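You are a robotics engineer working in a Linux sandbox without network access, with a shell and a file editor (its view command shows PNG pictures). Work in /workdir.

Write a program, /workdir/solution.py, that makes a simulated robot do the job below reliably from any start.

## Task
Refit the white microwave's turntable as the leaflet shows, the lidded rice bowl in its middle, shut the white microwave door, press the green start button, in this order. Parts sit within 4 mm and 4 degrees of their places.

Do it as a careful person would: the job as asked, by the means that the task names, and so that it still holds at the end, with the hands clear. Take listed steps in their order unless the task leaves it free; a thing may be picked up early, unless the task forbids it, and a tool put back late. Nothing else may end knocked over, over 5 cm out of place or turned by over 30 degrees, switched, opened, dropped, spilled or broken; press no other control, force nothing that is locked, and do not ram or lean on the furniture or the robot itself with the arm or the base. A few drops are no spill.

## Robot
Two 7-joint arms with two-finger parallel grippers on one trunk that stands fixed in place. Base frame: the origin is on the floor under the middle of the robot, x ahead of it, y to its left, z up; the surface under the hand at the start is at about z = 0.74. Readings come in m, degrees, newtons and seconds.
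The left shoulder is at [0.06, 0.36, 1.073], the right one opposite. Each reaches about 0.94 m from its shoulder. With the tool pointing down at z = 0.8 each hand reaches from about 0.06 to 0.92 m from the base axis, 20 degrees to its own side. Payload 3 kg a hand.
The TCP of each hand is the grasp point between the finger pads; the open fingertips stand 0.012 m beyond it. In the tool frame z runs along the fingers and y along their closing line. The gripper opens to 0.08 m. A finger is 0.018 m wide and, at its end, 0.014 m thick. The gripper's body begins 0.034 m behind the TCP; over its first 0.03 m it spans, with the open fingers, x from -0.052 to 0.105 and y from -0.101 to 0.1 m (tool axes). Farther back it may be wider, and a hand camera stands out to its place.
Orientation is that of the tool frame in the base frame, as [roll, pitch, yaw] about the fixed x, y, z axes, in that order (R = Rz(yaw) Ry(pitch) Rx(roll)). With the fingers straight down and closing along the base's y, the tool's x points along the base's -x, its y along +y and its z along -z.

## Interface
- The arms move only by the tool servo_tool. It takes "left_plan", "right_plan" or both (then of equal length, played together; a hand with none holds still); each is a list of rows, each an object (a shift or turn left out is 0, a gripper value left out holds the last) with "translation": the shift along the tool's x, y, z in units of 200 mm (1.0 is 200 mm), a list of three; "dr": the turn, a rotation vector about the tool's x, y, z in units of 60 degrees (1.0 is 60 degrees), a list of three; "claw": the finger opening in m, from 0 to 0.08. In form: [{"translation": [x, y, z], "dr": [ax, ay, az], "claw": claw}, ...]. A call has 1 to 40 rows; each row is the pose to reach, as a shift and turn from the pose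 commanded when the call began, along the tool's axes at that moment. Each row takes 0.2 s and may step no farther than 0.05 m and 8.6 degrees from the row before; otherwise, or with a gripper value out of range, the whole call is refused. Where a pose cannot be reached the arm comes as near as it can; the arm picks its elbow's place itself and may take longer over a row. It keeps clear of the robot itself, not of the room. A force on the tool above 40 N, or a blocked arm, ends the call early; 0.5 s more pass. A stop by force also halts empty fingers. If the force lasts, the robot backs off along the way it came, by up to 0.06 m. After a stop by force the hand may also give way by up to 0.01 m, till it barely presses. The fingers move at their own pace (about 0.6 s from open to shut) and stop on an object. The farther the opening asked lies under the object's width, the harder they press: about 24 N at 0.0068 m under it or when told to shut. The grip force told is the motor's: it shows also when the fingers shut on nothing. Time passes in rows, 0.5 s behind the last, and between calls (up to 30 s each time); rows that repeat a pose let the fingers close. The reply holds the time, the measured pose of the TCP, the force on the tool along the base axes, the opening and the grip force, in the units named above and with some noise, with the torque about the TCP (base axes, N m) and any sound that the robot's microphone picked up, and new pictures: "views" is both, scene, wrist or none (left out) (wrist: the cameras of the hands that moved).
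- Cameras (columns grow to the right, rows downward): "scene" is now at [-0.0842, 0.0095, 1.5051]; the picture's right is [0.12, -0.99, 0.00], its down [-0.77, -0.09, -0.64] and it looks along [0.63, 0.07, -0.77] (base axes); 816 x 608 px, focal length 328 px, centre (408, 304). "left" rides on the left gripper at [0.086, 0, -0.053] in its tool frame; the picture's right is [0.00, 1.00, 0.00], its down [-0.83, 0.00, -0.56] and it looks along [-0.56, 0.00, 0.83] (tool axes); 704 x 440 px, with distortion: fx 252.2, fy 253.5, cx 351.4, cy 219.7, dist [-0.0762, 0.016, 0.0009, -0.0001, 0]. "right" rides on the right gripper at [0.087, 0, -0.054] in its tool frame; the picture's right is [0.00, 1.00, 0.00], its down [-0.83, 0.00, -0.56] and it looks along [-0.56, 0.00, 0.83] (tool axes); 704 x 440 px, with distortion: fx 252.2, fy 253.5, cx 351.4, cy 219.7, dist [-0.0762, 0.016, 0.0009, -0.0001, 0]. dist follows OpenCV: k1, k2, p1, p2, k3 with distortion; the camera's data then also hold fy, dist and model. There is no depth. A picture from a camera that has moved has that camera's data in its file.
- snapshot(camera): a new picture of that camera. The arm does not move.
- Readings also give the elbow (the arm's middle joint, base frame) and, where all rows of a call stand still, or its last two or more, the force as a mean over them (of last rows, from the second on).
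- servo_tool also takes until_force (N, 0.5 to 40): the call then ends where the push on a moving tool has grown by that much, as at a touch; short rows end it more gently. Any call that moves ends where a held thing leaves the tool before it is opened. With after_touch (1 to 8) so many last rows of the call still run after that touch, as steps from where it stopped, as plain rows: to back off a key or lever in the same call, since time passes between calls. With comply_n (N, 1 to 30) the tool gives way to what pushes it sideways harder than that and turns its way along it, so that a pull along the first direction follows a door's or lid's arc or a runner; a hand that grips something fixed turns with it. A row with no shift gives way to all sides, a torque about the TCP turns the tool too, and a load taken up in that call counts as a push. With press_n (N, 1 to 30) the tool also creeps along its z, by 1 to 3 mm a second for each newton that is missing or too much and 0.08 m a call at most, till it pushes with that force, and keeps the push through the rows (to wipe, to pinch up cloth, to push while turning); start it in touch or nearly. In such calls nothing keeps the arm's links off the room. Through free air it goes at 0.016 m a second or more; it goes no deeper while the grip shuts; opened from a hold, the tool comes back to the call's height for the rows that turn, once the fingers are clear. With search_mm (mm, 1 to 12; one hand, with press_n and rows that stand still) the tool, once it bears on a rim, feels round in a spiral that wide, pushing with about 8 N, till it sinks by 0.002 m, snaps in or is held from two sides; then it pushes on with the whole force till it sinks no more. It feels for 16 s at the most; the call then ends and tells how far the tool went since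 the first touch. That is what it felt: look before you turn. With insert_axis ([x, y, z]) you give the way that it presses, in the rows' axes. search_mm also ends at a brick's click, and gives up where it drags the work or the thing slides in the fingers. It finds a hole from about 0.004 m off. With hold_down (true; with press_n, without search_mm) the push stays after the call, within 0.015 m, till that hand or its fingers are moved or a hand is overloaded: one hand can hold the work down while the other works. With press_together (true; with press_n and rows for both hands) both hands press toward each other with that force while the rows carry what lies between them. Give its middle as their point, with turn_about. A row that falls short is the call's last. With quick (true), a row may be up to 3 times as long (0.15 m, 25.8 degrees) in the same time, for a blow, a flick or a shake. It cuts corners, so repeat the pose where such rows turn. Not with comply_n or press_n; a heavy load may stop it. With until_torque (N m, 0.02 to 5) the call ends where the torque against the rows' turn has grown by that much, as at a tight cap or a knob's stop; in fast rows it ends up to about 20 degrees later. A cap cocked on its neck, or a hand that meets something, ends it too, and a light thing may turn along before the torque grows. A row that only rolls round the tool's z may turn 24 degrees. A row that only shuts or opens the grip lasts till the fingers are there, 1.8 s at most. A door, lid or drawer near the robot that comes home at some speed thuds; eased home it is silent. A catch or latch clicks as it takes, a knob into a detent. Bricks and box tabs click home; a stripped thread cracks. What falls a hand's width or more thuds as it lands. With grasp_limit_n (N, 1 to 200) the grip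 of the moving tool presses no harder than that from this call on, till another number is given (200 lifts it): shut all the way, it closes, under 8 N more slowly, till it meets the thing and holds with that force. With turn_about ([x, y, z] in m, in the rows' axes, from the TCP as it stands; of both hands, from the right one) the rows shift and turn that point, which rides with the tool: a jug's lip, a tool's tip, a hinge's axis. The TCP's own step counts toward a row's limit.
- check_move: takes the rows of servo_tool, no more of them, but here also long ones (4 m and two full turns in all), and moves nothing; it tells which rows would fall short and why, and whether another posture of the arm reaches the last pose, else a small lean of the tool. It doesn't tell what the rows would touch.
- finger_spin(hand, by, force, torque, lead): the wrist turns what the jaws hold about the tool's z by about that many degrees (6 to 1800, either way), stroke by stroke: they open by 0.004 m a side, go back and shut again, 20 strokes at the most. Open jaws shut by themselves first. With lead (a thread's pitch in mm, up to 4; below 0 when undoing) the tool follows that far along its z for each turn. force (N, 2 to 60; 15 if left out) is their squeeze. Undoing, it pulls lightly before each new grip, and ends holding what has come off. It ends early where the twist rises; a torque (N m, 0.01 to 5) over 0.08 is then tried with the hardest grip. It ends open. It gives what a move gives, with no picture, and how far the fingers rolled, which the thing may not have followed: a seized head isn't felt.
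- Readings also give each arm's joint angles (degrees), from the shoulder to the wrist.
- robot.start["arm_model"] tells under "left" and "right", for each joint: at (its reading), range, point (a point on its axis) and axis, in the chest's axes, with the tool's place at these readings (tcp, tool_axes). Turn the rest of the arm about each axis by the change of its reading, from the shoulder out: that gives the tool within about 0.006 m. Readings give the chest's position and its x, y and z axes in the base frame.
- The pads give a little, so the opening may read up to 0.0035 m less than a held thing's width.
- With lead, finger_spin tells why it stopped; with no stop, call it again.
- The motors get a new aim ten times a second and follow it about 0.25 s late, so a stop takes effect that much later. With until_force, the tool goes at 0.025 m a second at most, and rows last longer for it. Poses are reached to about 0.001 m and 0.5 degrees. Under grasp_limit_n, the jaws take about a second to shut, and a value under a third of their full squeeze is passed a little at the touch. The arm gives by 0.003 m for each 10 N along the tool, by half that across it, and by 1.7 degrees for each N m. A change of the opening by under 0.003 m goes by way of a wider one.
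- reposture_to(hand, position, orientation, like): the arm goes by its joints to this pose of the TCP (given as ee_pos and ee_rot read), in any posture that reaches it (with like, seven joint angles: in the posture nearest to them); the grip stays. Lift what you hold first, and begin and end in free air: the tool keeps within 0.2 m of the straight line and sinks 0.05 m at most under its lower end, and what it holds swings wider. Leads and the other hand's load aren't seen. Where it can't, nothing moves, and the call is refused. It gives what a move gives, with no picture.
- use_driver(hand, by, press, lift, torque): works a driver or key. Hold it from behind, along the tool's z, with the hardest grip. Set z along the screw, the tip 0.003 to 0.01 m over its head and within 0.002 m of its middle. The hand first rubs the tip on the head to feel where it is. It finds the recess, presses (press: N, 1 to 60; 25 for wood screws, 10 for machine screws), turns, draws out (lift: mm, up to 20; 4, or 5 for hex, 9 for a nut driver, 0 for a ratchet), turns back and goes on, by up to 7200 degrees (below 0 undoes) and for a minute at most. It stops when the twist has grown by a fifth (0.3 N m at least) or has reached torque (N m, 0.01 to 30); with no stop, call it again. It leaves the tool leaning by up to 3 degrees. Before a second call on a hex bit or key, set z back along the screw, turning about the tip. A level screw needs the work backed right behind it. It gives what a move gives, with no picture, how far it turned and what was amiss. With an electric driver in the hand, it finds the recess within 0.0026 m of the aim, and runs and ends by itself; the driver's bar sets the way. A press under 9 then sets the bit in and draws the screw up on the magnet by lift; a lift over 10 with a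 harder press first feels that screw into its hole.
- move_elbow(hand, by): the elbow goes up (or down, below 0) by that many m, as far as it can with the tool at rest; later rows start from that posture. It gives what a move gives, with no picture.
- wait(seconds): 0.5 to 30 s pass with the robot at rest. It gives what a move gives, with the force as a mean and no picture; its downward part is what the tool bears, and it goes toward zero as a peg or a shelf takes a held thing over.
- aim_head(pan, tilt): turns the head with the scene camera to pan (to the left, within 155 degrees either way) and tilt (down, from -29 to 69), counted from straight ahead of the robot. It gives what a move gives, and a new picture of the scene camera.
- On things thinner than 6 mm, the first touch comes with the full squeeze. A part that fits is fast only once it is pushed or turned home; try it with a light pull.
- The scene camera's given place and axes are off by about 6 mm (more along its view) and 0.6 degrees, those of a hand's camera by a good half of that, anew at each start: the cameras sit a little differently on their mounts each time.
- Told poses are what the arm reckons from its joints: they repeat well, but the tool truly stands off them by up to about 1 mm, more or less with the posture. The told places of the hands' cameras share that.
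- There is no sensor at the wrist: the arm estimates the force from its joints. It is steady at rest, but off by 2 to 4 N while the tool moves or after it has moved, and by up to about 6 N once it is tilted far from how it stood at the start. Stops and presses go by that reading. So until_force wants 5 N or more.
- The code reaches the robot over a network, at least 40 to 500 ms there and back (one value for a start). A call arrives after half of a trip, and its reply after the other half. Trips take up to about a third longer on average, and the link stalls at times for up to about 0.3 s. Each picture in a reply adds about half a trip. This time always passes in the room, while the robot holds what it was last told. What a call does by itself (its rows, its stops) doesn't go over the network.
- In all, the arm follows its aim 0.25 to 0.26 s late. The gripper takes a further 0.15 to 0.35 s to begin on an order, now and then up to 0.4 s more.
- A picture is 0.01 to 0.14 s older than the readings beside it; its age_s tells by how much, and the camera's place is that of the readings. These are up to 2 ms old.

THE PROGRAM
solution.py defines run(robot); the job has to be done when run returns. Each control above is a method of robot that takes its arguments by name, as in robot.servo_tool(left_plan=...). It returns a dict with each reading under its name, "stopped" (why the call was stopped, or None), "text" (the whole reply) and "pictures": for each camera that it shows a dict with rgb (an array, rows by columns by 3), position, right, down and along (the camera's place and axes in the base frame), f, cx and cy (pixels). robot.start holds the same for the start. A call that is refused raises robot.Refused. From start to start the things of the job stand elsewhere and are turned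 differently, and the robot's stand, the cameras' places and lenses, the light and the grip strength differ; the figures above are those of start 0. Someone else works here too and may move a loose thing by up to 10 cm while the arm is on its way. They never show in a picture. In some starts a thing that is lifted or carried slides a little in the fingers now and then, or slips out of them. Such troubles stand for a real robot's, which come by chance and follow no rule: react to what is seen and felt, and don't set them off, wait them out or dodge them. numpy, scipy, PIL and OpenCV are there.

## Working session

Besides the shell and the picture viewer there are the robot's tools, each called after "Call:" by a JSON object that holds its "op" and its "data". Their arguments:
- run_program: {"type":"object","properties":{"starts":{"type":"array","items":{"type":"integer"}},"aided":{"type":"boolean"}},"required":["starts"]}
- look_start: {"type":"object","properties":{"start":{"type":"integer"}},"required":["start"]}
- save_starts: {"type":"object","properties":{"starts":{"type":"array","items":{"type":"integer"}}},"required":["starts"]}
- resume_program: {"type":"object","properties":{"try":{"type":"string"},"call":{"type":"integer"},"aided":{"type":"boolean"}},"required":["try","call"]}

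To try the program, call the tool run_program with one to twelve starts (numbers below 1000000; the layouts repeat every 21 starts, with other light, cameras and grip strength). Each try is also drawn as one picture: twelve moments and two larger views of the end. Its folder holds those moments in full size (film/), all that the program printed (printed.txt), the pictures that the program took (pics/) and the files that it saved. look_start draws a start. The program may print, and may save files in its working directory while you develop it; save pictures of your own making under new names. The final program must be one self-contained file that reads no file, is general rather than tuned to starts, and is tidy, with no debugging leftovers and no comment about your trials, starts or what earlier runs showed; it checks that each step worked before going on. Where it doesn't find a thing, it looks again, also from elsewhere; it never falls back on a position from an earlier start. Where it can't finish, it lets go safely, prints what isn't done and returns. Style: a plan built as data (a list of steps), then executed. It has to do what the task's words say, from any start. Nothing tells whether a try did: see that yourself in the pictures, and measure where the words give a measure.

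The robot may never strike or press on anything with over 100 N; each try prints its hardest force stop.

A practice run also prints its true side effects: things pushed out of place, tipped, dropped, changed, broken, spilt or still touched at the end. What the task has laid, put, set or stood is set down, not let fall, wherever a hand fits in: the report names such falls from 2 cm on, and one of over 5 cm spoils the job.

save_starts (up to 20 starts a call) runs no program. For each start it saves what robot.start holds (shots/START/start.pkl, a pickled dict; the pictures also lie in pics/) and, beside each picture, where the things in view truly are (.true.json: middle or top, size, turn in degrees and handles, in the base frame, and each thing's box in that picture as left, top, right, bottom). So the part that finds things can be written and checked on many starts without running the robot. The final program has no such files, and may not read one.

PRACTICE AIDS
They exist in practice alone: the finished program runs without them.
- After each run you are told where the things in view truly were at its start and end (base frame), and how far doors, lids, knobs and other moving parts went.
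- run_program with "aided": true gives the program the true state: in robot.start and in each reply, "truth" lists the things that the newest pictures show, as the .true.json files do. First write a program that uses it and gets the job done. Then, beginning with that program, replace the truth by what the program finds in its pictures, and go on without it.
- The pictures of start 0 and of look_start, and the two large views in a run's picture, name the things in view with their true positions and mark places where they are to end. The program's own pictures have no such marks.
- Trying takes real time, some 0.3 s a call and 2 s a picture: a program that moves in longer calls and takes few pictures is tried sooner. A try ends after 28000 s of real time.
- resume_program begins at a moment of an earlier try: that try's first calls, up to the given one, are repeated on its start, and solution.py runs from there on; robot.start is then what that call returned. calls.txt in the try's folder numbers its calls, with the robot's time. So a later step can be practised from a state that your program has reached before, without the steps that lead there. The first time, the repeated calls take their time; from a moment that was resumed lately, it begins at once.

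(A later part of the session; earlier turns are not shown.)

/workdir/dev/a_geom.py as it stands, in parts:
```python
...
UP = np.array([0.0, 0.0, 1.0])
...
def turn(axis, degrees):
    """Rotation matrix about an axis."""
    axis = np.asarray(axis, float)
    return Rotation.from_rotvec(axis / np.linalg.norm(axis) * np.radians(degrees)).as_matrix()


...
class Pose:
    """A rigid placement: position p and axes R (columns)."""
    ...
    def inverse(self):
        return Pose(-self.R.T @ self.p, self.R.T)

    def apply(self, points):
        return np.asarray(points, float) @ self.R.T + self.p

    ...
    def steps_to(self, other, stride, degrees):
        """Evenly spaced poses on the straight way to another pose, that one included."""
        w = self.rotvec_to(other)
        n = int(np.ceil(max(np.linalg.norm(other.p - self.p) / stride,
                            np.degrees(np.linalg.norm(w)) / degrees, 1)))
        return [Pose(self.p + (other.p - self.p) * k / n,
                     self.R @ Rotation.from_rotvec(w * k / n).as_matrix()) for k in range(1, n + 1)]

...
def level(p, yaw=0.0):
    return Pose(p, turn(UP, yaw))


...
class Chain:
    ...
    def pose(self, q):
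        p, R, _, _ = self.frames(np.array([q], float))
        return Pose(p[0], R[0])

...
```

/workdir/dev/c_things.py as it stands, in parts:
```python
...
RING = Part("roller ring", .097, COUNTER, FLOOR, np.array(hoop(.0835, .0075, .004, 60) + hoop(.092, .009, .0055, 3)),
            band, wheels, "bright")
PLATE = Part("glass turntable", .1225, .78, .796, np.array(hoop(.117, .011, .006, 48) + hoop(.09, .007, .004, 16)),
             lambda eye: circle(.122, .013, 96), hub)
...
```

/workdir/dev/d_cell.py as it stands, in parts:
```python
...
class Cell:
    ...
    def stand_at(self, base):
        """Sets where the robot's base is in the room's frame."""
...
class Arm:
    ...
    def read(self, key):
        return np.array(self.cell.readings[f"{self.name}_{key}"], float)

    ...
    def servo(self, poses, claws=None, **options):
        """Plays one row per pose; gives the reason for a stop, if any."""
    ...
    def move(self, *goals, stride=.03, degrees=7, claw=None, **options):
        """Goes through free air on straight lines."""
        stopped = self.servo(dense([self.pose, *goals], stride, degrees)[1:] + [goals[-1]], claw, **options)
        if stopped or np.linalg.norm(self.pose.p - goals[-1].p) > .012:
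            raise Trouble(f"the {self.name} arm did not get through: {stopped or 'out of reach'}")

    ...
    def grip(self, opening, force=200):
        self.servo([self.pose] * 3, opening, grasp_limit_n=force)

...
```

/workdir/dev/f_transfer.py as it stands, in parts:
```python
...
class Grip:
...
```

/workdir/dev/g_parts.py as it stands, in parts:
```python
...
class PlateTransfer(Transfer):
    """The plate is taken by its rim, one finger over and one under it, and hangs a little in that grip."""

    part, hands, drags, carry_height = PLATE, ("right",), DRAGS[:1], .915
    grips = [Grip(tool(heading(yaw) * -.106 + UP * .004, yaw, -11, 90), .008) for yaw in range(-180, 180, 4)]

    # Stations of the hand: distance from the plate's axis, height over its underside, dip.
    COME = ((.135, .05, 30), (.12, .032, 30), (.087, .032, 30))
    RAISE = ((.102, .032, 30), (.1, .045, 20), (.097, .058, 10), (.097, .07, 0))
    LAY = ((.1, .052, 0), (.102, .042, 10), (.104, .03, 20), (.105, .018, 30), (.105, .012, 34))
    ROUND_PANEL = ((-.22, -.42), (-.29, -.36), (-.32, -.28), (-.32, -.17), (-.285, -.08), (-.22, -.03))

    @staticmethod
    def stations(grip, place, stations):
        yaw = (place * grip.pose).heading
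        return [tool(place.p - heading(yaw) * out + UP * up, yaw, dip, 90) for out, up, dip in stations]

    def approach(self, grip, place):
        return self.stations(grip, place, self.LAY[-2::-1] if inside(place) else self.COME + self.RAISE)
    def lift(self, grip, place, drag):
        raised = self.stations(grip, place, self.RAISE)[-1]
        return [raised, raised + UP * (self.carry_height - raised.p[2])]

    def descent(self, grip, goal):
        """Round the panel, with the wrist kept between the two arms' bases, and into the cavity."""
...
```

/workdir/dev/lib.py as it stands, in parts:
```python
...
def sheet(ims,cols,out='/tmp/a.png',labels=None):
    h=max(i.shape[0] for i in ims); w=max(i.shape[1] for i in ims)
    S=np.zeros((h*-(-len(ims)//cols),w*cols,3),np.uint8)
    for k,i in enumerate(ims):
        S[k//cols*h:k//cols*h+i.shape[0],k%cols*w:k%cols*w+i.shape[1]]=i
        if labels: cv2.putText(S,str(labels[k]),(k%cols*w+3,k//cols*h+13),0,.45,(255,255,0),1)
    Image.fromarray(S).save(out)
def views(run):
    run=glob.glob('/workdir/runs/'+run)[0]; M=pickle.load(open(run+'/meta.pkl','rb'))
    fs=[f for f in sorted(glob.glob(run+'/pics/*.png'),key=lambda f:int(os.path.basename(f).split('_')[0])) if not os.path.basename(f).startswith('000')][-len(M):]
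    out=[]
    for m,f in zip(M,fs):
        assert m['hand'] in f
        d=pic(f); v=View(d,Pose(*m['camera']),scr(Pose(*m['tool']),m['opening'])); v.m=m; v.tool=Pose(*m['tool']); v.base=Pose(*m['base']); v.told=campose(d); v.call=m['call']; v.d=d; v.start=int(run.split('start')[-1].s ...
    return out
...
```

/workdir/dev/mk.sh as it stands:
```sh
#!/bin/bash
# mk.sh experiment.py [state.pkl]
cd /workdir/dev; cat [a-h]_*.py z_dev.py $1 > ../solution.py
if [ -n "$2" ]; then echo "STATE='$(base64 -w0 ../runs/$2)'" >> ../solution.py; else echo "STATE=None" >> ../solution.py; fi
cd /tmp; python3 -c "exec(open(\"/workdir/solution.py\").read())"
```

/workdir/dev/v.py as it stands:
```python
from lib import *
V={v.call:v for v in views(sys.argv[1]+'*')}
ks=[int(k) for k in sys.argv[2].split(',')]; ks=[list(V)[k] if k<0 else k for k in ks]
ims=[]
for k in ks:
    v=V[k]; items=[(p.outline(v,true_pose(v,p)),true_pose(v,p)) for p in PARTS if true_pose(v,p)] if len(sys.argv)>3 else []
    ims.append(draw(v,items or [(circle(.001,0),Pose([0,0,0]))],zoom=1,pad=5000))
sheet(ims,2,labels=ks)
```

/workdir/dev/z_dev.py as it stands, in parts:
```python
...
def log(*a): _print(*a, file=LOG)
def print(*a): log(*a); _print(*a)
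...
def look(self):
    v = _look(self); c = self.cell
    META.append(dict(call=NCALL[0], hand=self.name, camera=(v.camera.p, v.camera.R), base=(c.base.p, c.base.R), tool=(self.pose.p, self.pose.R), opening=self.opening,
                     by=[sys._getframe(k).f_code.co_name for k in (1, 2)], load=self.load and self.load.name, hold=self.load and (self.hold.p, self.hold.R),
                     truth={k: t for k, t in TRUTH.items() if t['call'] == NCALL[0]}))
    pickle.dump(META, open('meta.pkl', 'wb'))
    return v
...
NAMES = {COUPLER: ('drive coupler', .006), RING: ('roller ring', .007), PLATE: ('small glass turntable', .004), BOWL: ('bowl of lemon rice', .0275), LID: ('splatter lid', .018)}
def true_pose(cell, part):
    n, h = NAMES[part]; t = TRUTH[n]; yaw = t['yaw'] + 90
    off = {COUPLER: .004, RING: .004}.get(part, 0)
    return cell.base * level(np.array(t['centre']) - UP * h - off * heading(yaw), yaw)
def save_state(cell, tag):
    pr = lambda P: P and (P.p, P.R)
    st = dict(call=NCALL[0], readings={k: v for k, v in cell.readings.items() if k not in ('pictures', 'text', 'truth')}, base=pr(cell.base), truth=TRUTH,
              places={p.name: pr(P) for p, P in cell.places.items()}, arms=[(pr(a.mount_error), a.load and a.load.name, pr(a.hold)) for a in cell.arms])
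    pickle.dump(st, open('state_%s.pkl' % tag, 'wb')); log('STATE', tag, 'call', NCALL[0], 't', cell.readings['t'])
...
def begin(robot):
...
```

```bash
cd /workdir/dev; cat ../runs/023_start3/log.txt | grep -v 'ring\|coupler'; python3 v.py 023_start3 -11,-9,-7,-3,-2,-1
```

```text
  #110 r serv t252 [-0.1306  0.0022  0.8618] h-0 d20 F [ 2.5  1.3 -0.3] o0.0798 g0 q [67, 49, -28, 94, -101, 33, -34]  
  #111 r serv t255 [-0.3294 -0.1693  1.0006] h0 d50 F [1.4 2.6 1.7] o0.0798 g0 q [69, -11, -30, 147, -75, 30, -78]  
survey glass turntable [-0.1113 -0.4576  0.78  ] -6 0.56 ERR [-0.3  3.4  0. ] 1 true [-0.111 -0.461  0.78 ] yaw -7 tilt 0
survey rice bowl [-0.2894 -0.1324  0.74  ] 0 0.79 ERR [-0.4  1.6  0.5] 0 true [-0.289 -0.134  0.74 ] yaw 0 tilt 0
survey lid [-0.1929 -0.2742  0.74  ] 0 0.75 ERR [-0.9  0.8  0. ] 7 true [-0.192 -0.275  0.74 ] yaw -7 tilt 0
  #113 r serv t270 [-0.2333 -0.3984  0.8299] h-27 d30 F [ 1.9  3.2 -2.4] o0.0798 g0 q [54, 23, -35, 143, -125, 38, 82]  
confirm [-0.0009 -0.0035  0.    ] 0.51 ERR [-1.2 -0.   0. ] -0 true [-0.111 -0.461  0.78 ] yaw -7 tilt 0
  #115 r serv t272 [-0.2192 -0.4065  0.8115] h-27 d30 F [ 3.3  2.8 -1.5] o0.0798 g0 q [51, 28, -34, 139, -127, 38, 85]  
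confirm [-0.0002 -0.0005  0.    ] 0.48 ERR [-1.4 -0.6  0. ] -0 true [-0.111 -0.461  0.78 ] yaw -7 tilt 0
STATE come call 116 t 271.7
  #117 r serv t276 [-0.1894 -0.422   0.8122] h-27 d30 F [ 1.1  2.4 -1.6] o0.0798 g0 q [48, 30, -34, 134, -129, 35, 84]  
touch False
under glass turntable [-0.111 -0.461  0.784] yaw -7.0 tilt 0 [0.773, 0.795]
  #119 r serv t281 [-0.2029 -0.4138  0.8119] h-27 d30 F [ 2.6  2.9 -2.1] o0.0103 g1 q [50, 29, -34, 136, -128, 36, 85]  
closed glass turntable [-0.095 -0.468  0.789] yaw -7.0 tilt 6 [0.765, 0.812]
  #121 r serv t284 [-0.2029 -0.4138  0.8121] h-27 d31 F [ 2.8  2.8 -2.3] o0.0046 g45 q [50, 29, -34, 136, -128, 34, 85]  
gripped glass turntable [-0.095 -0.469  0.79 ] yaw -7.0 tilt 6 [0.764, 0.816]
  #123 r serv t288 [-0.2022 -0.416   0.8253] h-27 d19 F [ 2.2  2.8 -7.2] o0.0074 g45 q [54, 30, -34, 140, -127, 49, 88]  
raise glass turntable [-0.095 -0.472  0.795] yaw -8.0 tilt 11 [0.756, 0.834]
  #125 r serv t291 [-0.1979 -0.4168  0.8381] h-27 d10 F [ 3.9  0.3 -7.2] o0.0091 g45 q [56, 32, -34, 140, -125, 59, 90]  
raise glass turntable [-0.092 -0.473  0.799] yaw -8.0 tilt 15 [0.748, 0.85]
  #127 r serv t294 [-0.1988 -0.4177  0.8495] h-27 d-0 F [ 4.4  2.3 -9.7] o0.0097 g45 q [59, 36, -33, 141, -121, 70, 94]  
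raise glass turntable [-0.09  -0.475  0.821] yaw -8.0 tilt 11 [0.782, 0.86]
  #129 r serv t297 [-0.1992 -0.4165  0.9148] h-27 d-0 F [ 3.7  1.1 -9.4] o0.0097 g45 q [62, 23, -38, 146, -125, 70, 86]  
high glass turntable [-0.09  -0.474  0.887] yaw -8.0 tilt 11 [0.847, 0.926]
STATE high call 130 t 297.3
  #131 r serv t307 [-0.2895 -0.0281  0.9136] h3 d-0 F [ 2.6  0.4 -7.3] o0.0099 g46 q [80, 31, -20, 126, -114, 70, 72]  
  #132 r serv t309 [-0.2183 -0.008   0.9086] h0 d0 F [ 2.7  0.  -6.8] o0.0099 g45 q [74, 39, -21, 113, -114, 64, 69]  
gate glass turntable [-0.096 -0.012  0.878] yaw 18.0 tilt 12 [0.838, 0.919]
  #134 r serv t313 [-0.1038  0.0003  0.8652] h-0 d-0 F [-5.4 -0.7 -5.1] o0.0099 g45 q [63, 55, -21, 90, -116, 56, 67]  
over glass turntable [ 0.019 -0.005  0.835] yaw 17.0 tilt 12 [0.794, 0.876]
STATE over call 135 t 312.6
```

View /tmp/a.png

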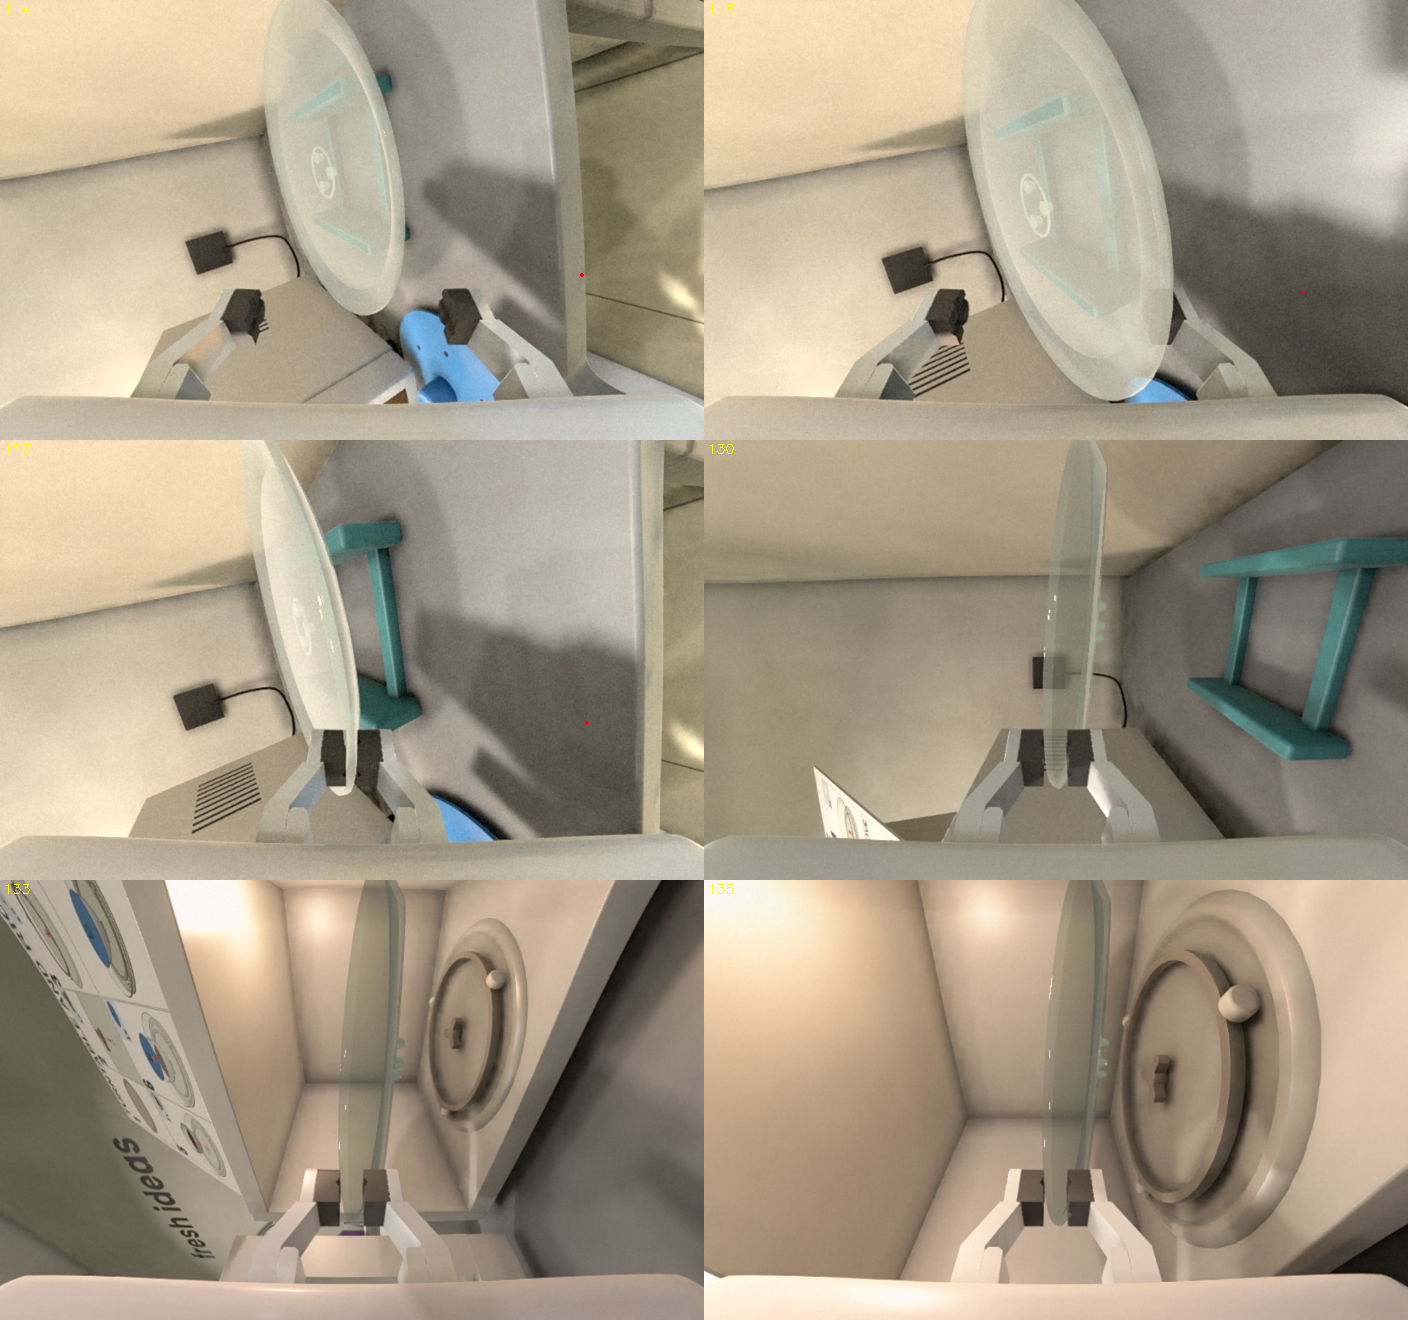

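```bash
cd /workdir/dev; cat >> z_dev.py <<'E'
def show(cell,a,tag,parts=None):
    v=a.look()
    for p in parts or (PLATE,):
        t=TRUTH[NAMES[p][0]]; c=cell.base.apply(t['centre']); d=turn(UP,-a.pose.heading)@(c-a.pose.p)
        if t['call']==NCALL[0]: log(tag,p.name[-5:],c.round(4),'yaw',t['yaw']+90,'tilt',t['tilt'],t['foot_top_z'],'rel',(d*1e3).round(1),'o %.4f'%a.opening,'F',a.read('wrist_force').round(1),'T',a.read('wrist_torque').round(2))
    return v
def pin(cell): cell.stand_at(Pose(-(np.array(TRUTH['white microwave door']['pivot'])*(1,1,0)+(.161,-.168,0))))
E
cat > x2.py <<'E'
def run(robot):
    cell=begin(robot); a=cell.right; t=PlateTransfer(cell); place=true_pose(cell,PLATE); g=Grip(place.inverse()*a.pose,.008)
    come=t.stations(g,place,t.COME); up=t.stations(g,place,t.RAISE)
    a.move(come[2],stride=.01); show(cell,a,'under')
    rows=come[2].steps_to(up[0],.0022,1)
    for P,c in zip(rows,np.linspace(.07,.01,len(rows))):
        a.servo([P],c); show(cell,a,'closing')
E
./mk.sh x2.py 023_start3/state_come.pkl
```

```text
(no output)
```

Call:
{"op": "resume_program", "data": {"try": "023_start3", "call": 116, "aided": true}}

```text
start 3: the program ran to its end; ended at 291 s after 16 calls; force stops 0; side effects: vo plate is still touched; picture: runs/024_start3/film.png
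truly, at the start (base frame, m): roller ring middle [0.524, 0.179, 0.747], turned -78.0 degrees; small glass turntable middle [0.67, -0.351, 0.784], turned -97.0 degrees; bowl of lemon rice middle [0.492, -0.024, 0.767], turned -90.0 degrees; splatter lid middle [0.589, -0.165, 0.758], turned -97.0 degrees; drive coupler middle [0.613, 0.028, 0.746], turned -92.0 degrees; white microwave door middle [0.452, 0.265, 0.89], turned to 90.0 degrees (shut 0.0, open 90.0); green start button middle [0.616, -0.135, 0.812], slid to -0.0 (shut 0.0, open 0.003); white microwave time dial middle [0.609, -0.113, 0.89], turned to 0.0 degrees (shut 0.0, open 300.0); turntable leaflet middle [0.767, 0.055, 1.153], turned -90.0 degrees; red stop button middle [0.616, -0.091, 0.812], slid to -0.0 (shut 0.0, open 0.003); drying stand middle [0.67, -0.351, 0.76], turned -97.0 degrees
truly, at the end (base frame, m): roller ring middle [0.785, 0.111, 0.789], turned -100.0 degrees; small glass turntable middle [0.686, -0.358, 0.789], turned -96.0 degrees; bowl of lemon rice middle [0.492, -0.024, 0.767], turned -90.0 degrees; splatter lid middle [0.589, -0.165, 0.758], turned -97.0 degrees; drive coupler middle [0.784, 0.111, 0.789], turned -70.0 degrees; white microwave door middle [0.452, 0.265, 0.89], turned to 90.0 degrees (shut 0.0, open 90.0); green start button middle [0.616, -0.135, 0.812], slid to -0.0 (shut 0.0, open 0.003); drying stand middle [0.67, -0.351, 0.76], turned -97.0 degrees; white microwave time dial middle [0.609, -0.113, 0.89], turned to 0.0 degrees (shut 0.0, open 300.0); red stop button middle [0.616, -0.091, 0.812], slid to -0.0 (shut 0.0, open 0.003)
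truly, parts that move: white microwave door turns from 0 (shut) to 90 (open) degrees: 90 at the start, 90 to 90 on the way, 90 at the end; green start button slides from 0 (shut) to 3 (open) mm: -0 at the start, -0 to -0 on the way, -0 at the end; white microwave time dial turns from 0 (shut) to 300 (open) degrees: 0 at the start, 0 to 0 on the way, 0 at the end; red stop button slides from 0 (shut) to 3 (open) mm: -0 at the start, -0 to -0 on the way, -0 at the end
```

```bash
cd /workdir/dev; cat > l.sh <<'E'
#!/bin/bash
# l.sh [n-th last run] : log without call lines
d=$(ls -d /workdir/runs/*/ | tail -${1:-1} | head -1); echo $d; grep -v '^  #' $d/log.txt
E
chmod +x l.sh; ./l.sh
```

```text
/workdir/runs/024_start3/
under table [-0.111 -0.461  0.784] yaw -7.0 tilt 0 [0.773, 0.795] rel [ 86.9  -0.2 -28. ] o 0.0798 F [ 3.   1.7 -2.7] T [-0.68 -0.14  0.01]
closing table [-0.111 -0.461  0.784] yaw -7.0 tilt 0 [0.773, 0.795] rel [ 89.6   0.2 -27.7] o 0.0699 F [ 3.7  4.1 -1.1] T [-0.63  0.13 -0.17]
closing table [-0.108 -0.463  0.785] yaw -7.0 tilt 1 [0.771, 0.799] rel [ 94.   -0.3 -27.4] o 0.0600 F [ 4.2  2.6 -4.3] T [-0.65 -0.07 -0.05]
closing table [-0.106 -0.463  0.786] yaw -7.0 tilt 2 [0.771, 0.801] rel [ 99.3   0.1 -25.7] o 0.0503 F [ 3.   2.5 -3.2] T [-0.54 -0.05  0.06]
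closing table [-0.104 -0.464  0.787] yaw -7.0 tilt 3 [0.769, 0.806] rel [103.4   0.2 -24.9] o 0.0405 F [ 3.7  3.2 -3.6] T [-0.6   0.   -0.11]
closing table [-0.101 -0.465  0.789] yaw -6.0 tilt 5 [0.767, 0.81] rel [107.5   2.2 -23.3] o 0.0296 F [ 3.2  2.8 -4.1] T [-0.58 -0.03 -0.1 ]
closing table [-0.099 -0.466  0.789] yaw -7.0 tilt 6 [0.766, 0.812] rel [113.2   0.3 -22.7] o 0.0199 F [ 1.7  4.2 -2.9] T [-0.61  0.04 -0.11]
closing table [-0.095 -0.468  0.79 ] yaw -6.0 tilt 7 [0.764, 0.815] rel [119.2   1.1 -22.4] o 0.0101 F [ 3.6  2.1 -3.4] T [-0.59  0.13 -0.08]
```

```bash
cd /workdir/runs; tail -42 008_start1/solution.py | cut -c1-220; cut -c1-200 008_start1/printed.txt | head -50
```

```text
            if rep['stopped']: break
        return rep
    def grip(s,h,c,**kw):
        return s.up(s.r.servo_tool(**{h+'_plan':[dict(claw=c)]*2},**kw))
    def post(s,h,q):
        P=s.ch[h].pose(q)
        return s.up(s.r.reposture_to(hand=h,position=P.p.tolist(),orientation=Rotation.from_matrix(P.R).as_euler('xyz',degrees=True).tolist(),like=[float(a) for a in q]))
    def stage(s,h,way):
        sc,q,qe=plan(s.ch[h],way,s.shaft,s.cyl,s.q(h))
        print('plan',round(sc,4),None if q is None else (q.round(),qe.round()))
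        if sc<0.002: return False
        for v in route(s.ch[h],s.q(h),q,s.shaft,s.cyl): s.post(h,v); print('   off',(s.q(h)-v).round())
        s.log(h,'  staged'); return True
    def snap(s,c):
        s.rep=s.r.snapshot(camera=c); return s.rep['pictures'][c]
    def truth(s,name):
        for t in s.rep.get('truth',[]):
            if name in t['name']: return {k:v for k,v in t.items() if k not in('size','box','name')}
HAND_BALLS=np.vstack([HAND_BALLS,ball_grid((0,),(-.047,.047),(0.002,-.02),.011)])
SH=np.array([0.731,0.16,0.782]); PL=np.array([0.638,-0.291,0.784]); BO=np.array([0.442,0.026,0.767]); LI=np.array([0.544,-0.112,0.758]); CP=np.array([0.533,0.124,0.746])
CYL=[(PL,.123,.795),(BO,.061,.795),(LI,.064,.776)]
def camat(c,yaw,dip,roll):
    T=tool((0,0,0),yaw,dip,roll); return Pose(np.array(c)-T.R@[.087,0,-.054],T.R)
S=tool((.36,-.17,1.08),0,90,180)
V=camat((.36,.06,1.075),-90,34,180)
def run(robot):
    x=X(robot); x.shaft=SH; x.cyl=CYL; h='right'
    x.lin('left',Pose((0.35,0.3,1.2),x.pose('left').R))
    x.lin('right',S)
    x.stage('left',[V+[0,.12,.03],V]); x.lin('left',V); x.log('left')
    x.lin(h,S+[.04,0,-.06]); x.snap('left'); print('hand',x.pose(h).p,x.pose(h).R)
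    x.lin('left',V+[0,.12,.03])
    g=tool(LI+[0,0,.013],0,55,0)
    x.stage(h,[g+[-.06,0,.1],g+[-.03,0,.03],g]); x.lin(h,g+[-.03,0,.03],claw=.05); x.snap(h); x.lin(h,g,until_force=8); x.grip(h,0); x.log(h,'lid'); x.snap(h)
    x.lin(h,g+[0,0,.003],g+[-.06,0,.003],g+[-.08,0,.1]); x.log(h)
    S2=tool((.40,-.13,1.09),0,55); x.lin(h,S2); x.log(h); x.lin('left',V+[.04,-.02,0]); x.snap('left'); print(x.truth('lid'))
    x.lin(h,S2+UP*.04); x.snap('left'); print(x.truth('lid'))
    x.lin('left',V+[0,.22,.08]); x.lin(h,g+[-.08,0,.1],g+[-.06,0,.003],g+[0,0,.003],g); x.grip(h,.04); x.lin(h,g+[-.03,0,.03],g+[-.06,0,.1])
    g=tool(BO+[0,-.057,.021],90,72,90)
    x.stage(h,[g+UP*.1,g-0 if 0 else g]); x.lin(h,g+g.R[:,2]*-.03,claw=.03); x.lin(h,g,until_force=8); x.up(robot.wait(seconds=.5)); x.log(h); x.grip(h,0); x.log(h,'bowl')
    x.lin(h,g+UP*.03,step=.01,hold=3); x.log(h); x.snap(h); print(x.truth('bowl'))
    x.lin(h,Pose((.40,-.17,1.085),g.R),step=.02); x.log(h); x.lin('left',V+[.04,0,0]); x.snap('left'); print(x.truth('bowl'))
plan 0.0389 (array([  16.,  -41.,    9.,  156.,   70.,   61., -102.]), array([  21.,  -25.,   23.,  147.,   84.,   45., -104.]))
   rrt 0
   off [ 1.  0. -1. -0. -1. -1.  0.]
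  staged t 8.8 p [0.3602, 0.0867, 1.1467] F [-2.9, -0.2, -0.6] T [-0.2, 0.01, 0.18] open 0.0799 0.1 q [17, -41, 8, 156, 69, 60, -101]  
 t 10.5 p [0.3596, -0.034, 1.1178] F [-1.5, -1.7, -1.8] T [-0.24, 0.05, 0.13] open 0.0799 0.1 q [24, -25, 21, 147, 84, 43, -104]  
hand [ 0.3999 -0.1704  1.02  ] [[-1.      0.     -0.0017]
 [ 0.      1.      0.    ]
 [ 0.0017  0.     -1.    ]]
plan -0.033 (array([  16.,   10.,   11.,  142., -104.,   17.,  -54.]), array([  14.,   32.,   11.,  126., -120.,   21.,  -42.]))
lid t 23.3 p [0.5176, -0.1115, 0.7989] F [-1.9, 0.6, 2.5] T [-0.03, -0.07, -0.15] open 0.0 15.5 q [79, 42, -41, 119, 165, -3, 67]  
 t 24.9 p [0.5268, -0.1098, 0.7946] F [-3.8, -0.7, 2.0] T [0.03, -0.2, -0.04] open 0.0 15.8 q [90, 50, -49, 121, 166, 3, 75] stopped in row 3 (right hand): the force on the tool passed its limit at 53
 t 28.0 p [0.4225, -0.1289, 1.0538] F [-0.1, -0.7, 1.8] T [-0.01, 0.08, -0.2] open 0.0 0.1 q [155, 15, -114, 129, 163, -33, 57]  
{'centre': [0.544, -0.112, 0.758], 'yaw': -93.0, 'tilt': 0, 'foot_top_z': [0.74, 0.776]}
{'centre': [0.544, -0.112, 0.758], 'yaw': -93.0, 'tilt': 0, 'foot_top_z': [0.74, 0.776]}
plan -0.013 (array([  92.,   14.,  -50.,  140.,   54.,   29., -184.]), array([  81.,   31.,  -37.,  134.,   80.,   30., -205.]))
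 t 44.6 p [0.4517, -0.0556, 0.8318] F [0.7, -1.6, 0.0] T [0.1, 0.01, -0.05] open 0.03 0.0 q [13, 32, 29, 114, 155, -23, 58]  
bowl t 46.1 p [0.4519, -0.0555, 0.8317] F [0.4, -1.7, -0.1] T [0.11, -0.03, -0.05] open 0.0 16.4 q [13, 32, 29, 114, 155, -23, 59]  
 t 47.2 p [0.4515, -0.0545, 0.8322] F [-0.2, -1.9, -0.7] T [0.11, -0.12, -0.02] open 0.0 16.5 q [13, 32, 30, 114, 155, -24, 58] stopped in row 2 (right hand): the arm was blocked (forearm on something
{'centre': [0.437, 0.021, 0.767], 'yaw': -65.0, 'tilt': 0, 'foot_top_z': [0.74, 0.795]}
 t 49.6 p [0.4321, -0.0975, 0.9268] F [0.9, 0.0, 1.0] T [0.03, 0.25, -0.02] open 0.0 16.6 q [-15, 23, 54, 120, 164, -33, 47]  
{'centre': [0.437, 0.021, 0.767], 'yaw': -65.0, 'tilt': 0, 'foot_top_z': [0.74, 0.795]}
```

```bash
cd /workdir/runs; for r in 005_start1 006_start1; do echo == $r; sed -n '/^def run/,$p' $r/solution.py | cut -c1-200; grep -v off $r/printed.txt | sed 's/ T \[.*\] open/ open/; s/ q \[.*\]//' | cut -c1-130 | head -34; done
```

```text
== 005_start1
def run(robot):
    x=X(robot); x.shaft=SH; x.cyl=CYL
    x.lin('left',Pose((0.35,0.45,1.2),x.pose('left').R))
    x.lin('right',Pose((0.42,-0.1,1.1),x.pose('right').R))
    for k,(h,way,snaps) in enumerate(JOBS):
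        if k==3:
            for v in route(x.ch['right'],x.q('right'),np.array([5,-70,0,150,0,100,0.]),SH,CYL): x.post('right',v)
        if not x.stage(h,way): continue
        for i in range(1,len(way)):
            x.lin(h,way[i]); x.log(h)
            if i in snaps: x.snap(h)
        x.lin(h,*way[-2::-1]); x.log(h,'back')
if __name__=='__main__':
    import pickle; st=pickle.load(open('/workdir/shots/1/start.pkl','rb'))
    for h,way,_ in JOBS: print(*[np.round(a,3 if np.ndim(a)==0 else 0) for a in plan(Chain(st,h),way,SH,CYL)],way[-1].p)
plan 0.0057 (array([ 84.,  51., -41., 101., -59.,  16., -63.]), array([ 55.,  72., -27.,  61., -46.,  20., -87.]))
  staged t 10.8 p [0.5598, 0.1599, 0.8399] F [-1.1, -1.9, 2.5] open 0.0799 0.1  
 t 12.0 p [0.5998, 0.1608, 0.8305] F [-1.1, 0.2, 0.8] open 0.0799 0.0  
 t 13.6 p [0.7006, 0.1585, 0.82] F [-1.7, 0.4, 3.5] open 0.0799 0.1  
 t 15.2 p [0.7352, 0.1599, 0.7996] F [-2.2, -2.6, 1.9] open 0.0799 0.0  
back t 18.0 p [0.5599, 0.1594, 0.8392] F [-2.0, -0.2, 1.6] open 0.0799 0.0  
plan 0.0042 (array([   6.,   15.,   -3.,  137.,  -28.,    2., -148.]), array([  16.,   31.,  -14.,  132.,  -30.,   -9., -144.]))
Traceback (most recent call last):
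  File "solution.py", line 259, in run
    if not x.stage(h,way): continue
           ~~~~~~~^^^^^^^
  File "solution.py", line 231, in stage
TypeError: 'NoneType' object is not iterable
== 006_start1
def run(robot):
    x=X(robot); x.shaft=SH; x.cyl=CYL
    x.lin('left',Pose((0.35,0.45,1.2),x.pose('left').R))
    x.lin('right',Pose((0.42,-0.1,1.1),x.pose('right').R))
    for k,(h,way,snaps) in enumerate(JOBS):
        if k==3:
            for v in route(x.ch['right'],x.q('right'),np.array([5,-70,0,150,0,100,0.]),SH,CYL): x.post('right',v)
        if not x.stage(h,way): continue
        for i in range(1,len(way)):
            x.lin(h,way[i]); x.log(h)
            if i in snaps: x.snap(h)
        x.lin(h,*way[-2::-1]); x.log(h,'back')
if __name__=='__main__':
    import pickle; st=pickle.load(open('/workdir/shots/1/start.pkl','rb'))
    for h,way,_ in JOBS: print(*[np.round(a,3 if np.ndim(a)==0 else 0) for a in plan(Chain(st,h),way,SH,CYL)],way[-1].p)
plan 0.0057 (array([ 84.,  51., -41., 101., -59.,  16., -63.]), array([ 55.,  72., -27.,  61., -46.,  20., -87.]))
   rrt 42
  staged t 12.2 p [0.5595, 0.1603, 0.8396] F [-0.9, -2.0, 1.6] open 0.0799 0.1  
 t 13.3 p [0.5995, 0.1599, 0.8305] F [-2.7, -0.8, 3.9] open 0.0799 0.1  
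 t 15.1 p [0.701, 0.1584, 0.8197] F [-2.4, -1.5, 3.0] open 0.0799 0.0  
 t 16.6 p [0.7352, 0.1612, 0.8002] F [-1.3, -1.8, 2.8] open 0.0799 0.1  
back t 19.4 p [0.5598, 0.1597, 0.84] F [-2.1, -2.7, 2.1] open 0.0799 0.0  
plan 0.0042 (array([   6.,   15.,   -3.,  137.,  -28.,    2., -148.]), array([  16.,   31.,  -14.,  132.,  -30.,   -9., -144.]))
   rrt 67
  staged t 31.7 p [0.6298, -0.29, 0.8998] F [1.3, -0.3, 1.0] open 0.0799 0.0  
 t 32.8 p [0.6299, -0.2901, 0.8409] F [-1.0, -2.6, 2.1] open 0.0799 0.0  
 t 34.3 p [0.6399, -0.2894, 0.8112] F [0.1, -0.2, 2.0] open 0.0799 0.0  
back t 36.4 p [0.6298, -0.2904, 0.9002] F [0.0, -1.5, 0.8] open 0.0799 0.0  
plan 0.008 (array([  50.,   23.,  -34.,  128.,  149.,    0., -127.]), array([  51.,   31.,  -35.,  127.,  153.,    7., -127.]))
   rrt 5
  staged t 43.5 p [0.5719, -0.2902, 0.8656] F [0.3, 0.7, 1.7] open 0.0799 0.0  
 t 44.6 p [0.5727, -0.2895, 0.8154] F [-1.5, 0.0, 3.4] open 0.0799 0.0  
back t 46.1 p [0.5719, -0.2905, 0.8667] F [-0.3, -1.1, 2.7] open 0.0799 0.1  
   rrt 26
Traceback (most recent call last):
  File "solution.py", line 277, in run
    for v in route(x.ch['right'],x.q('right'),np.array([5,-70,0,150,0,100,0.]),SH,CYL): x.post('right',v)
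                                                                                        ~~~~~~^^^^^^^^^^^
  File "solution.py", line 245, in post
    return s.up(s.r.reposture_to(hand=h,position=P.p.tolist(),orientation=Rotation.from_matrix(P.R).as_euler('xyz',degrees=True).t
                ~~~~~~~~~~~~~~~~^^^^^^^^^^^^^^^^^^^^^^^^^^^^^^^^^^^^^^^^^^^^^^^^^^^^^^^^^^^^^^^^^^^^^^^^^^^^^^^^^^^^^^^^^^^^^^^^^^
```

```bash
cd /workdir/dev; python3 - <<'E'
s=open('g_parts.py').read()
s=s.replace("(.087, .032, 30))","(.085, .032, 30))").replace("RAISE = ((.102, .032, 30), (.1, .045, 20), (.097, .058, 10), (.097, .07, 0))","RAISE = ((.085, .045, 20), (.085, .058, 10), (.085, .07, 0))")
s=s.replace("(-.32, -.28), (-.32, -.17)","(-.325, -.28), (-.33, -.17)")
open('g_parts.py','w').write(s)
E
cat > x2.py <<'E'
def run(robot):
    cell=begin(robot); a=cell.right; t=PlateTransfer(cell); place=true_pose(cell,PLATE); g=Grip(place.inverse()*a.pose,.008)
    goal=level((0,0,PLATE.seat),place.yaw-a.pose.heading)
    come=t.stations(g,place,t.COME); up=t.stations(g,place,t.RAISE)
    a.move(come[2],stride=.01); show(cell,a,'under')
    a.grip(0); show(cell,a,'gripped')
    a.move(*up,stride=.005,degrees=2); show(cell,a,'raise')
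    a.move(t.lift(g,place,0)[-1],stride=.01); show(cell,a,'high')
    D=t.descent(g,goal)
    a.move(*D[:-1],stride=.015,degrees=3); show(cell,a,'gate')
    a.move(D[-1]+(-.006,0,0),stride=.015); show(cell,a,'over')
    save_state(cell,'over')
    for P in t.stations(g,goal+(-.003,0,0),t.LAY):
        a.move(P,stride=.003,degrees=2); show(cell,a,'lay',(PLATE,RING))
    save_state(cell,'laid')
E
./mk.sh x2.py 023_start3/state_come.pkl
```

```text
(no output)
```

Call:
{"op": "resume_program", "data": {"try": "023_start3", "call": 116, "aided": true}}

```text
start 3: the program ran to its end; ended at 316 s after 23 calls; force stops 0; side effects: vo plate is still touched; picture: runs/025_start3/film.png
truly, at the start (base frame, m): roller ring middle [0.524, 0.179, 0.747], turned -78.0 degrees; small glass turntable middle [0.67, -0.351, 0.784], turned -97.0 degrees; bowl of lemon rice middle [0.492, -0.024, 0.767], turned -90.0 degrees; splatter lid middle [0.589, -0.165, 0.758], turned -97.0 degrees; drive coupler middle [0.613, 0.028, 0.746], turned -92.0 degrees; white microwave door middle [0.452, 0.265, 0.89], turned to 90.0 degrees (shut 0.0, open 90.0); green start button middle [0.616, -0.135, 0.812], slid to -0.0 (shut 0.0, open 0.003); white microwave time dial middle [0.609, -0.113, 0.89], turned to 0.0 degrees (shut 0.0, open 300.0); turntable leaflet middle [0.767, 0.055, 1.153], turned -90.0 degrees; red stop button middle [0.616, -0.091, 0.812], slid to -0.0 (shut 0.0, open 0.003); drying stand middle [0.67, -0.351, 0.76], turned -97.0 degrees
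truly, at the end (base frame, m): roller ring middle [0.781, 0.112, 0.789], turned -99.0 degrees; small glass turntable middle [0.776, 0.113, 0.806], turned -69.0 degrees; bowl of lemon rice middle [0.492, -0.024, 0.767], turned -90.0 degrees; splatter lid middle [0.589, -0.165, 0.758], turned -97.0 degrees; drive coupler middle [0.784, 0.111, 0.789], turned -70.0 degrees; white microwave door middle [0.452, 0.265, 0.89], turned to 90.0 degrees (shut 0.0, open 90.0); turntable leaflet middle [0.767, 0.055, 1.153], turned -90.0 degrees
truly, parts that move: white microwave door turns from 0 (shut) to 90 (open) degrees: 90 at the start, 90 to 90 on the way, 90 at the end; green start button slides from 0 (shut) to 3 (open) mm: -0 at the start, -0 to -0 on the way, -0 at the end; white microwave time dial turns from 0 (shut) to 300 (open) degrees: 0 at the start, 0 to 0 on the way, 0 at the end; red stop button slides from 0 (shut) to 3 (open) mm: -0 at the start, -0 to -0 on the way, -0 at the end
```

```bash
cd /workdir/dev; ./l.sh
```

```text
/workdir/runs/025_start3/
under table [-0.111 -0.461  0.784] yaw -7.0 tilt 0 [0.773, 0.795] rel [ 84.3   0.2 -28.1] o 0.0798 F [ 4.   1.2 -2.7] T [-0.67 -0.05  0.01]
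gripped table [-0.094 -0.468  0.794] yaw -7.0 tilt 10 [0.757, 0.83] rel [103.1   2.  -18.3] o 0.0082 F [4.6 3.5 0.2] T [-1.1  -0.17 -0.08]
raise table [-0.093 -0.469  0.858] yaw -6.0 tilt 5 [0.834, 0.882] rel [104.7   1.9   8.5] o 0.0078 F [  4.7   1.1 -10.5] T [-0.5   0.14 -0.02]
high table [-0.093 -0.469  0.915] yaw -7.0 tilt 0 [0.903, 0.926] rel [104.5   0.9  -0.3] o 0.0086 F [ 4.4  0.6 -8.7] T [-0.39  0.21  0.05]
gate table [-0.116 -0.007  0.907] yaw 21.0 tilt 1 [0.895, 0.92] rel [104.4   1.3   0.2] o 0.0086 F [ 1.2  0.4 -7.8] T [-0.63  0.21  0.18]
over table [-0.002  0.002  0.865] yaw 21.0 tilt 1 [0.853, 0.878] rel [104.3   1.8  -0.6] o 0.0086 F [ 1.6  1.  -6.9] T [-0.57  0.36  0.27]
STATE over call 129 t 301.1
lay table [0.002 0.002 0.849] yaw 21.0 tilt 0 [0.837, 0.86] rel [104.7   1.3   0.6] o 0.0086 F [ 2.   1.4 -4.8] T [-0.68  0.59  0.32]
lay  ring [0.004 0.001 0.789] yaw -10.0 tilt 0 [0.782, 0.796] rel [106.7   0.3 -59.4] o 0.0086 F [ 2.   1.4 -4.8] T [-0.68  0.59  0.32]
lay table [-0.002  0.002  0.82 ] yaw 20.0 tilt 10 [0.784, 0.857] rel [103.    1.6 -18.1] o 0.0086 F [ 3.1  1.  -7.6] T [-0.61  0.34  0.29]
lay  ring [0.004 0.001 0.789] yaw -10.0 tilt 0 [0.782, 0.796] rel [109.    0.6 -49.1] o 0.0086 F [ 3.1  1.  -7.6] T [-0.61  0.34  0.29]
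lay table [-0.004  0.001  0.813] yaw 21.0 tilt 8 [0.781, 0.846] rel [103.1   1.8 -14.6] o 0.0067 F [ 2.   2.9 -1.5] T [-0.6  -0.47  0.12]
lay  ring [0.001 0.002 0.789] yaw -10.0 tilt 0 [0.782, 0.796] rel [108.1   2.9 -38.6] o 0.0067 F [ 2.   2.9 -1.5] T [-0.6  -0.47  0.12]
lay table [-0.005  0.003  0.807] yaw 21.0 tilt 4 [0.784, 0.829] rel [103.8   1.7  -8.3] o 0.0093 F [1.9 3.  5.2] T [-0.76 -0.52  0.01]
lay  ring [0.    0.002 0.789] yaw -9.0 tilt 0 [0.782, 0.796] rel [108.8   0.7 -26.3] o 0.0093 F [1.9 3.  5.2] T [-0.76 -0.52  0.01]
lay table [-0.005  0.003  0.806] yaw 21.0 tilt 2 [0.79, 0.822] rel [104.5   2.1  -5.3] o 0.0104 F [-2.  -0.2  7.4] T [-0.62 -1.15  0.  ]
lay  ring [0.    0.002 0.789] yaw -9.0 tilt 0 [0.782, 0.796] rel [109.5   1.1 -22.3] o 0.0104 F [-2.  -0.2  7.4] T [-0.62 -1.15  0.  ]
STATE laid call 139 t 315.4
```

```bash
cd /workdir/dev; python3 - <<'E'
from lib import *
V=views('025*'); print([(v.call) for v in V])
ims=[cv2.resize(np.rot90(v.rgb[:,270:500],-1).clip(0,255).astype(np.uint8),None,fx=1.7,fy=1.7,interpolation=cv2.INTER_CUBIC) for v in [V[k] for k in (1,3,6,7,8,9)]]
sheet(ims,2)
E
```

```text
[118, 120, 122, 124, 127, 129, 131, 133, 135, 137, 139]
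```

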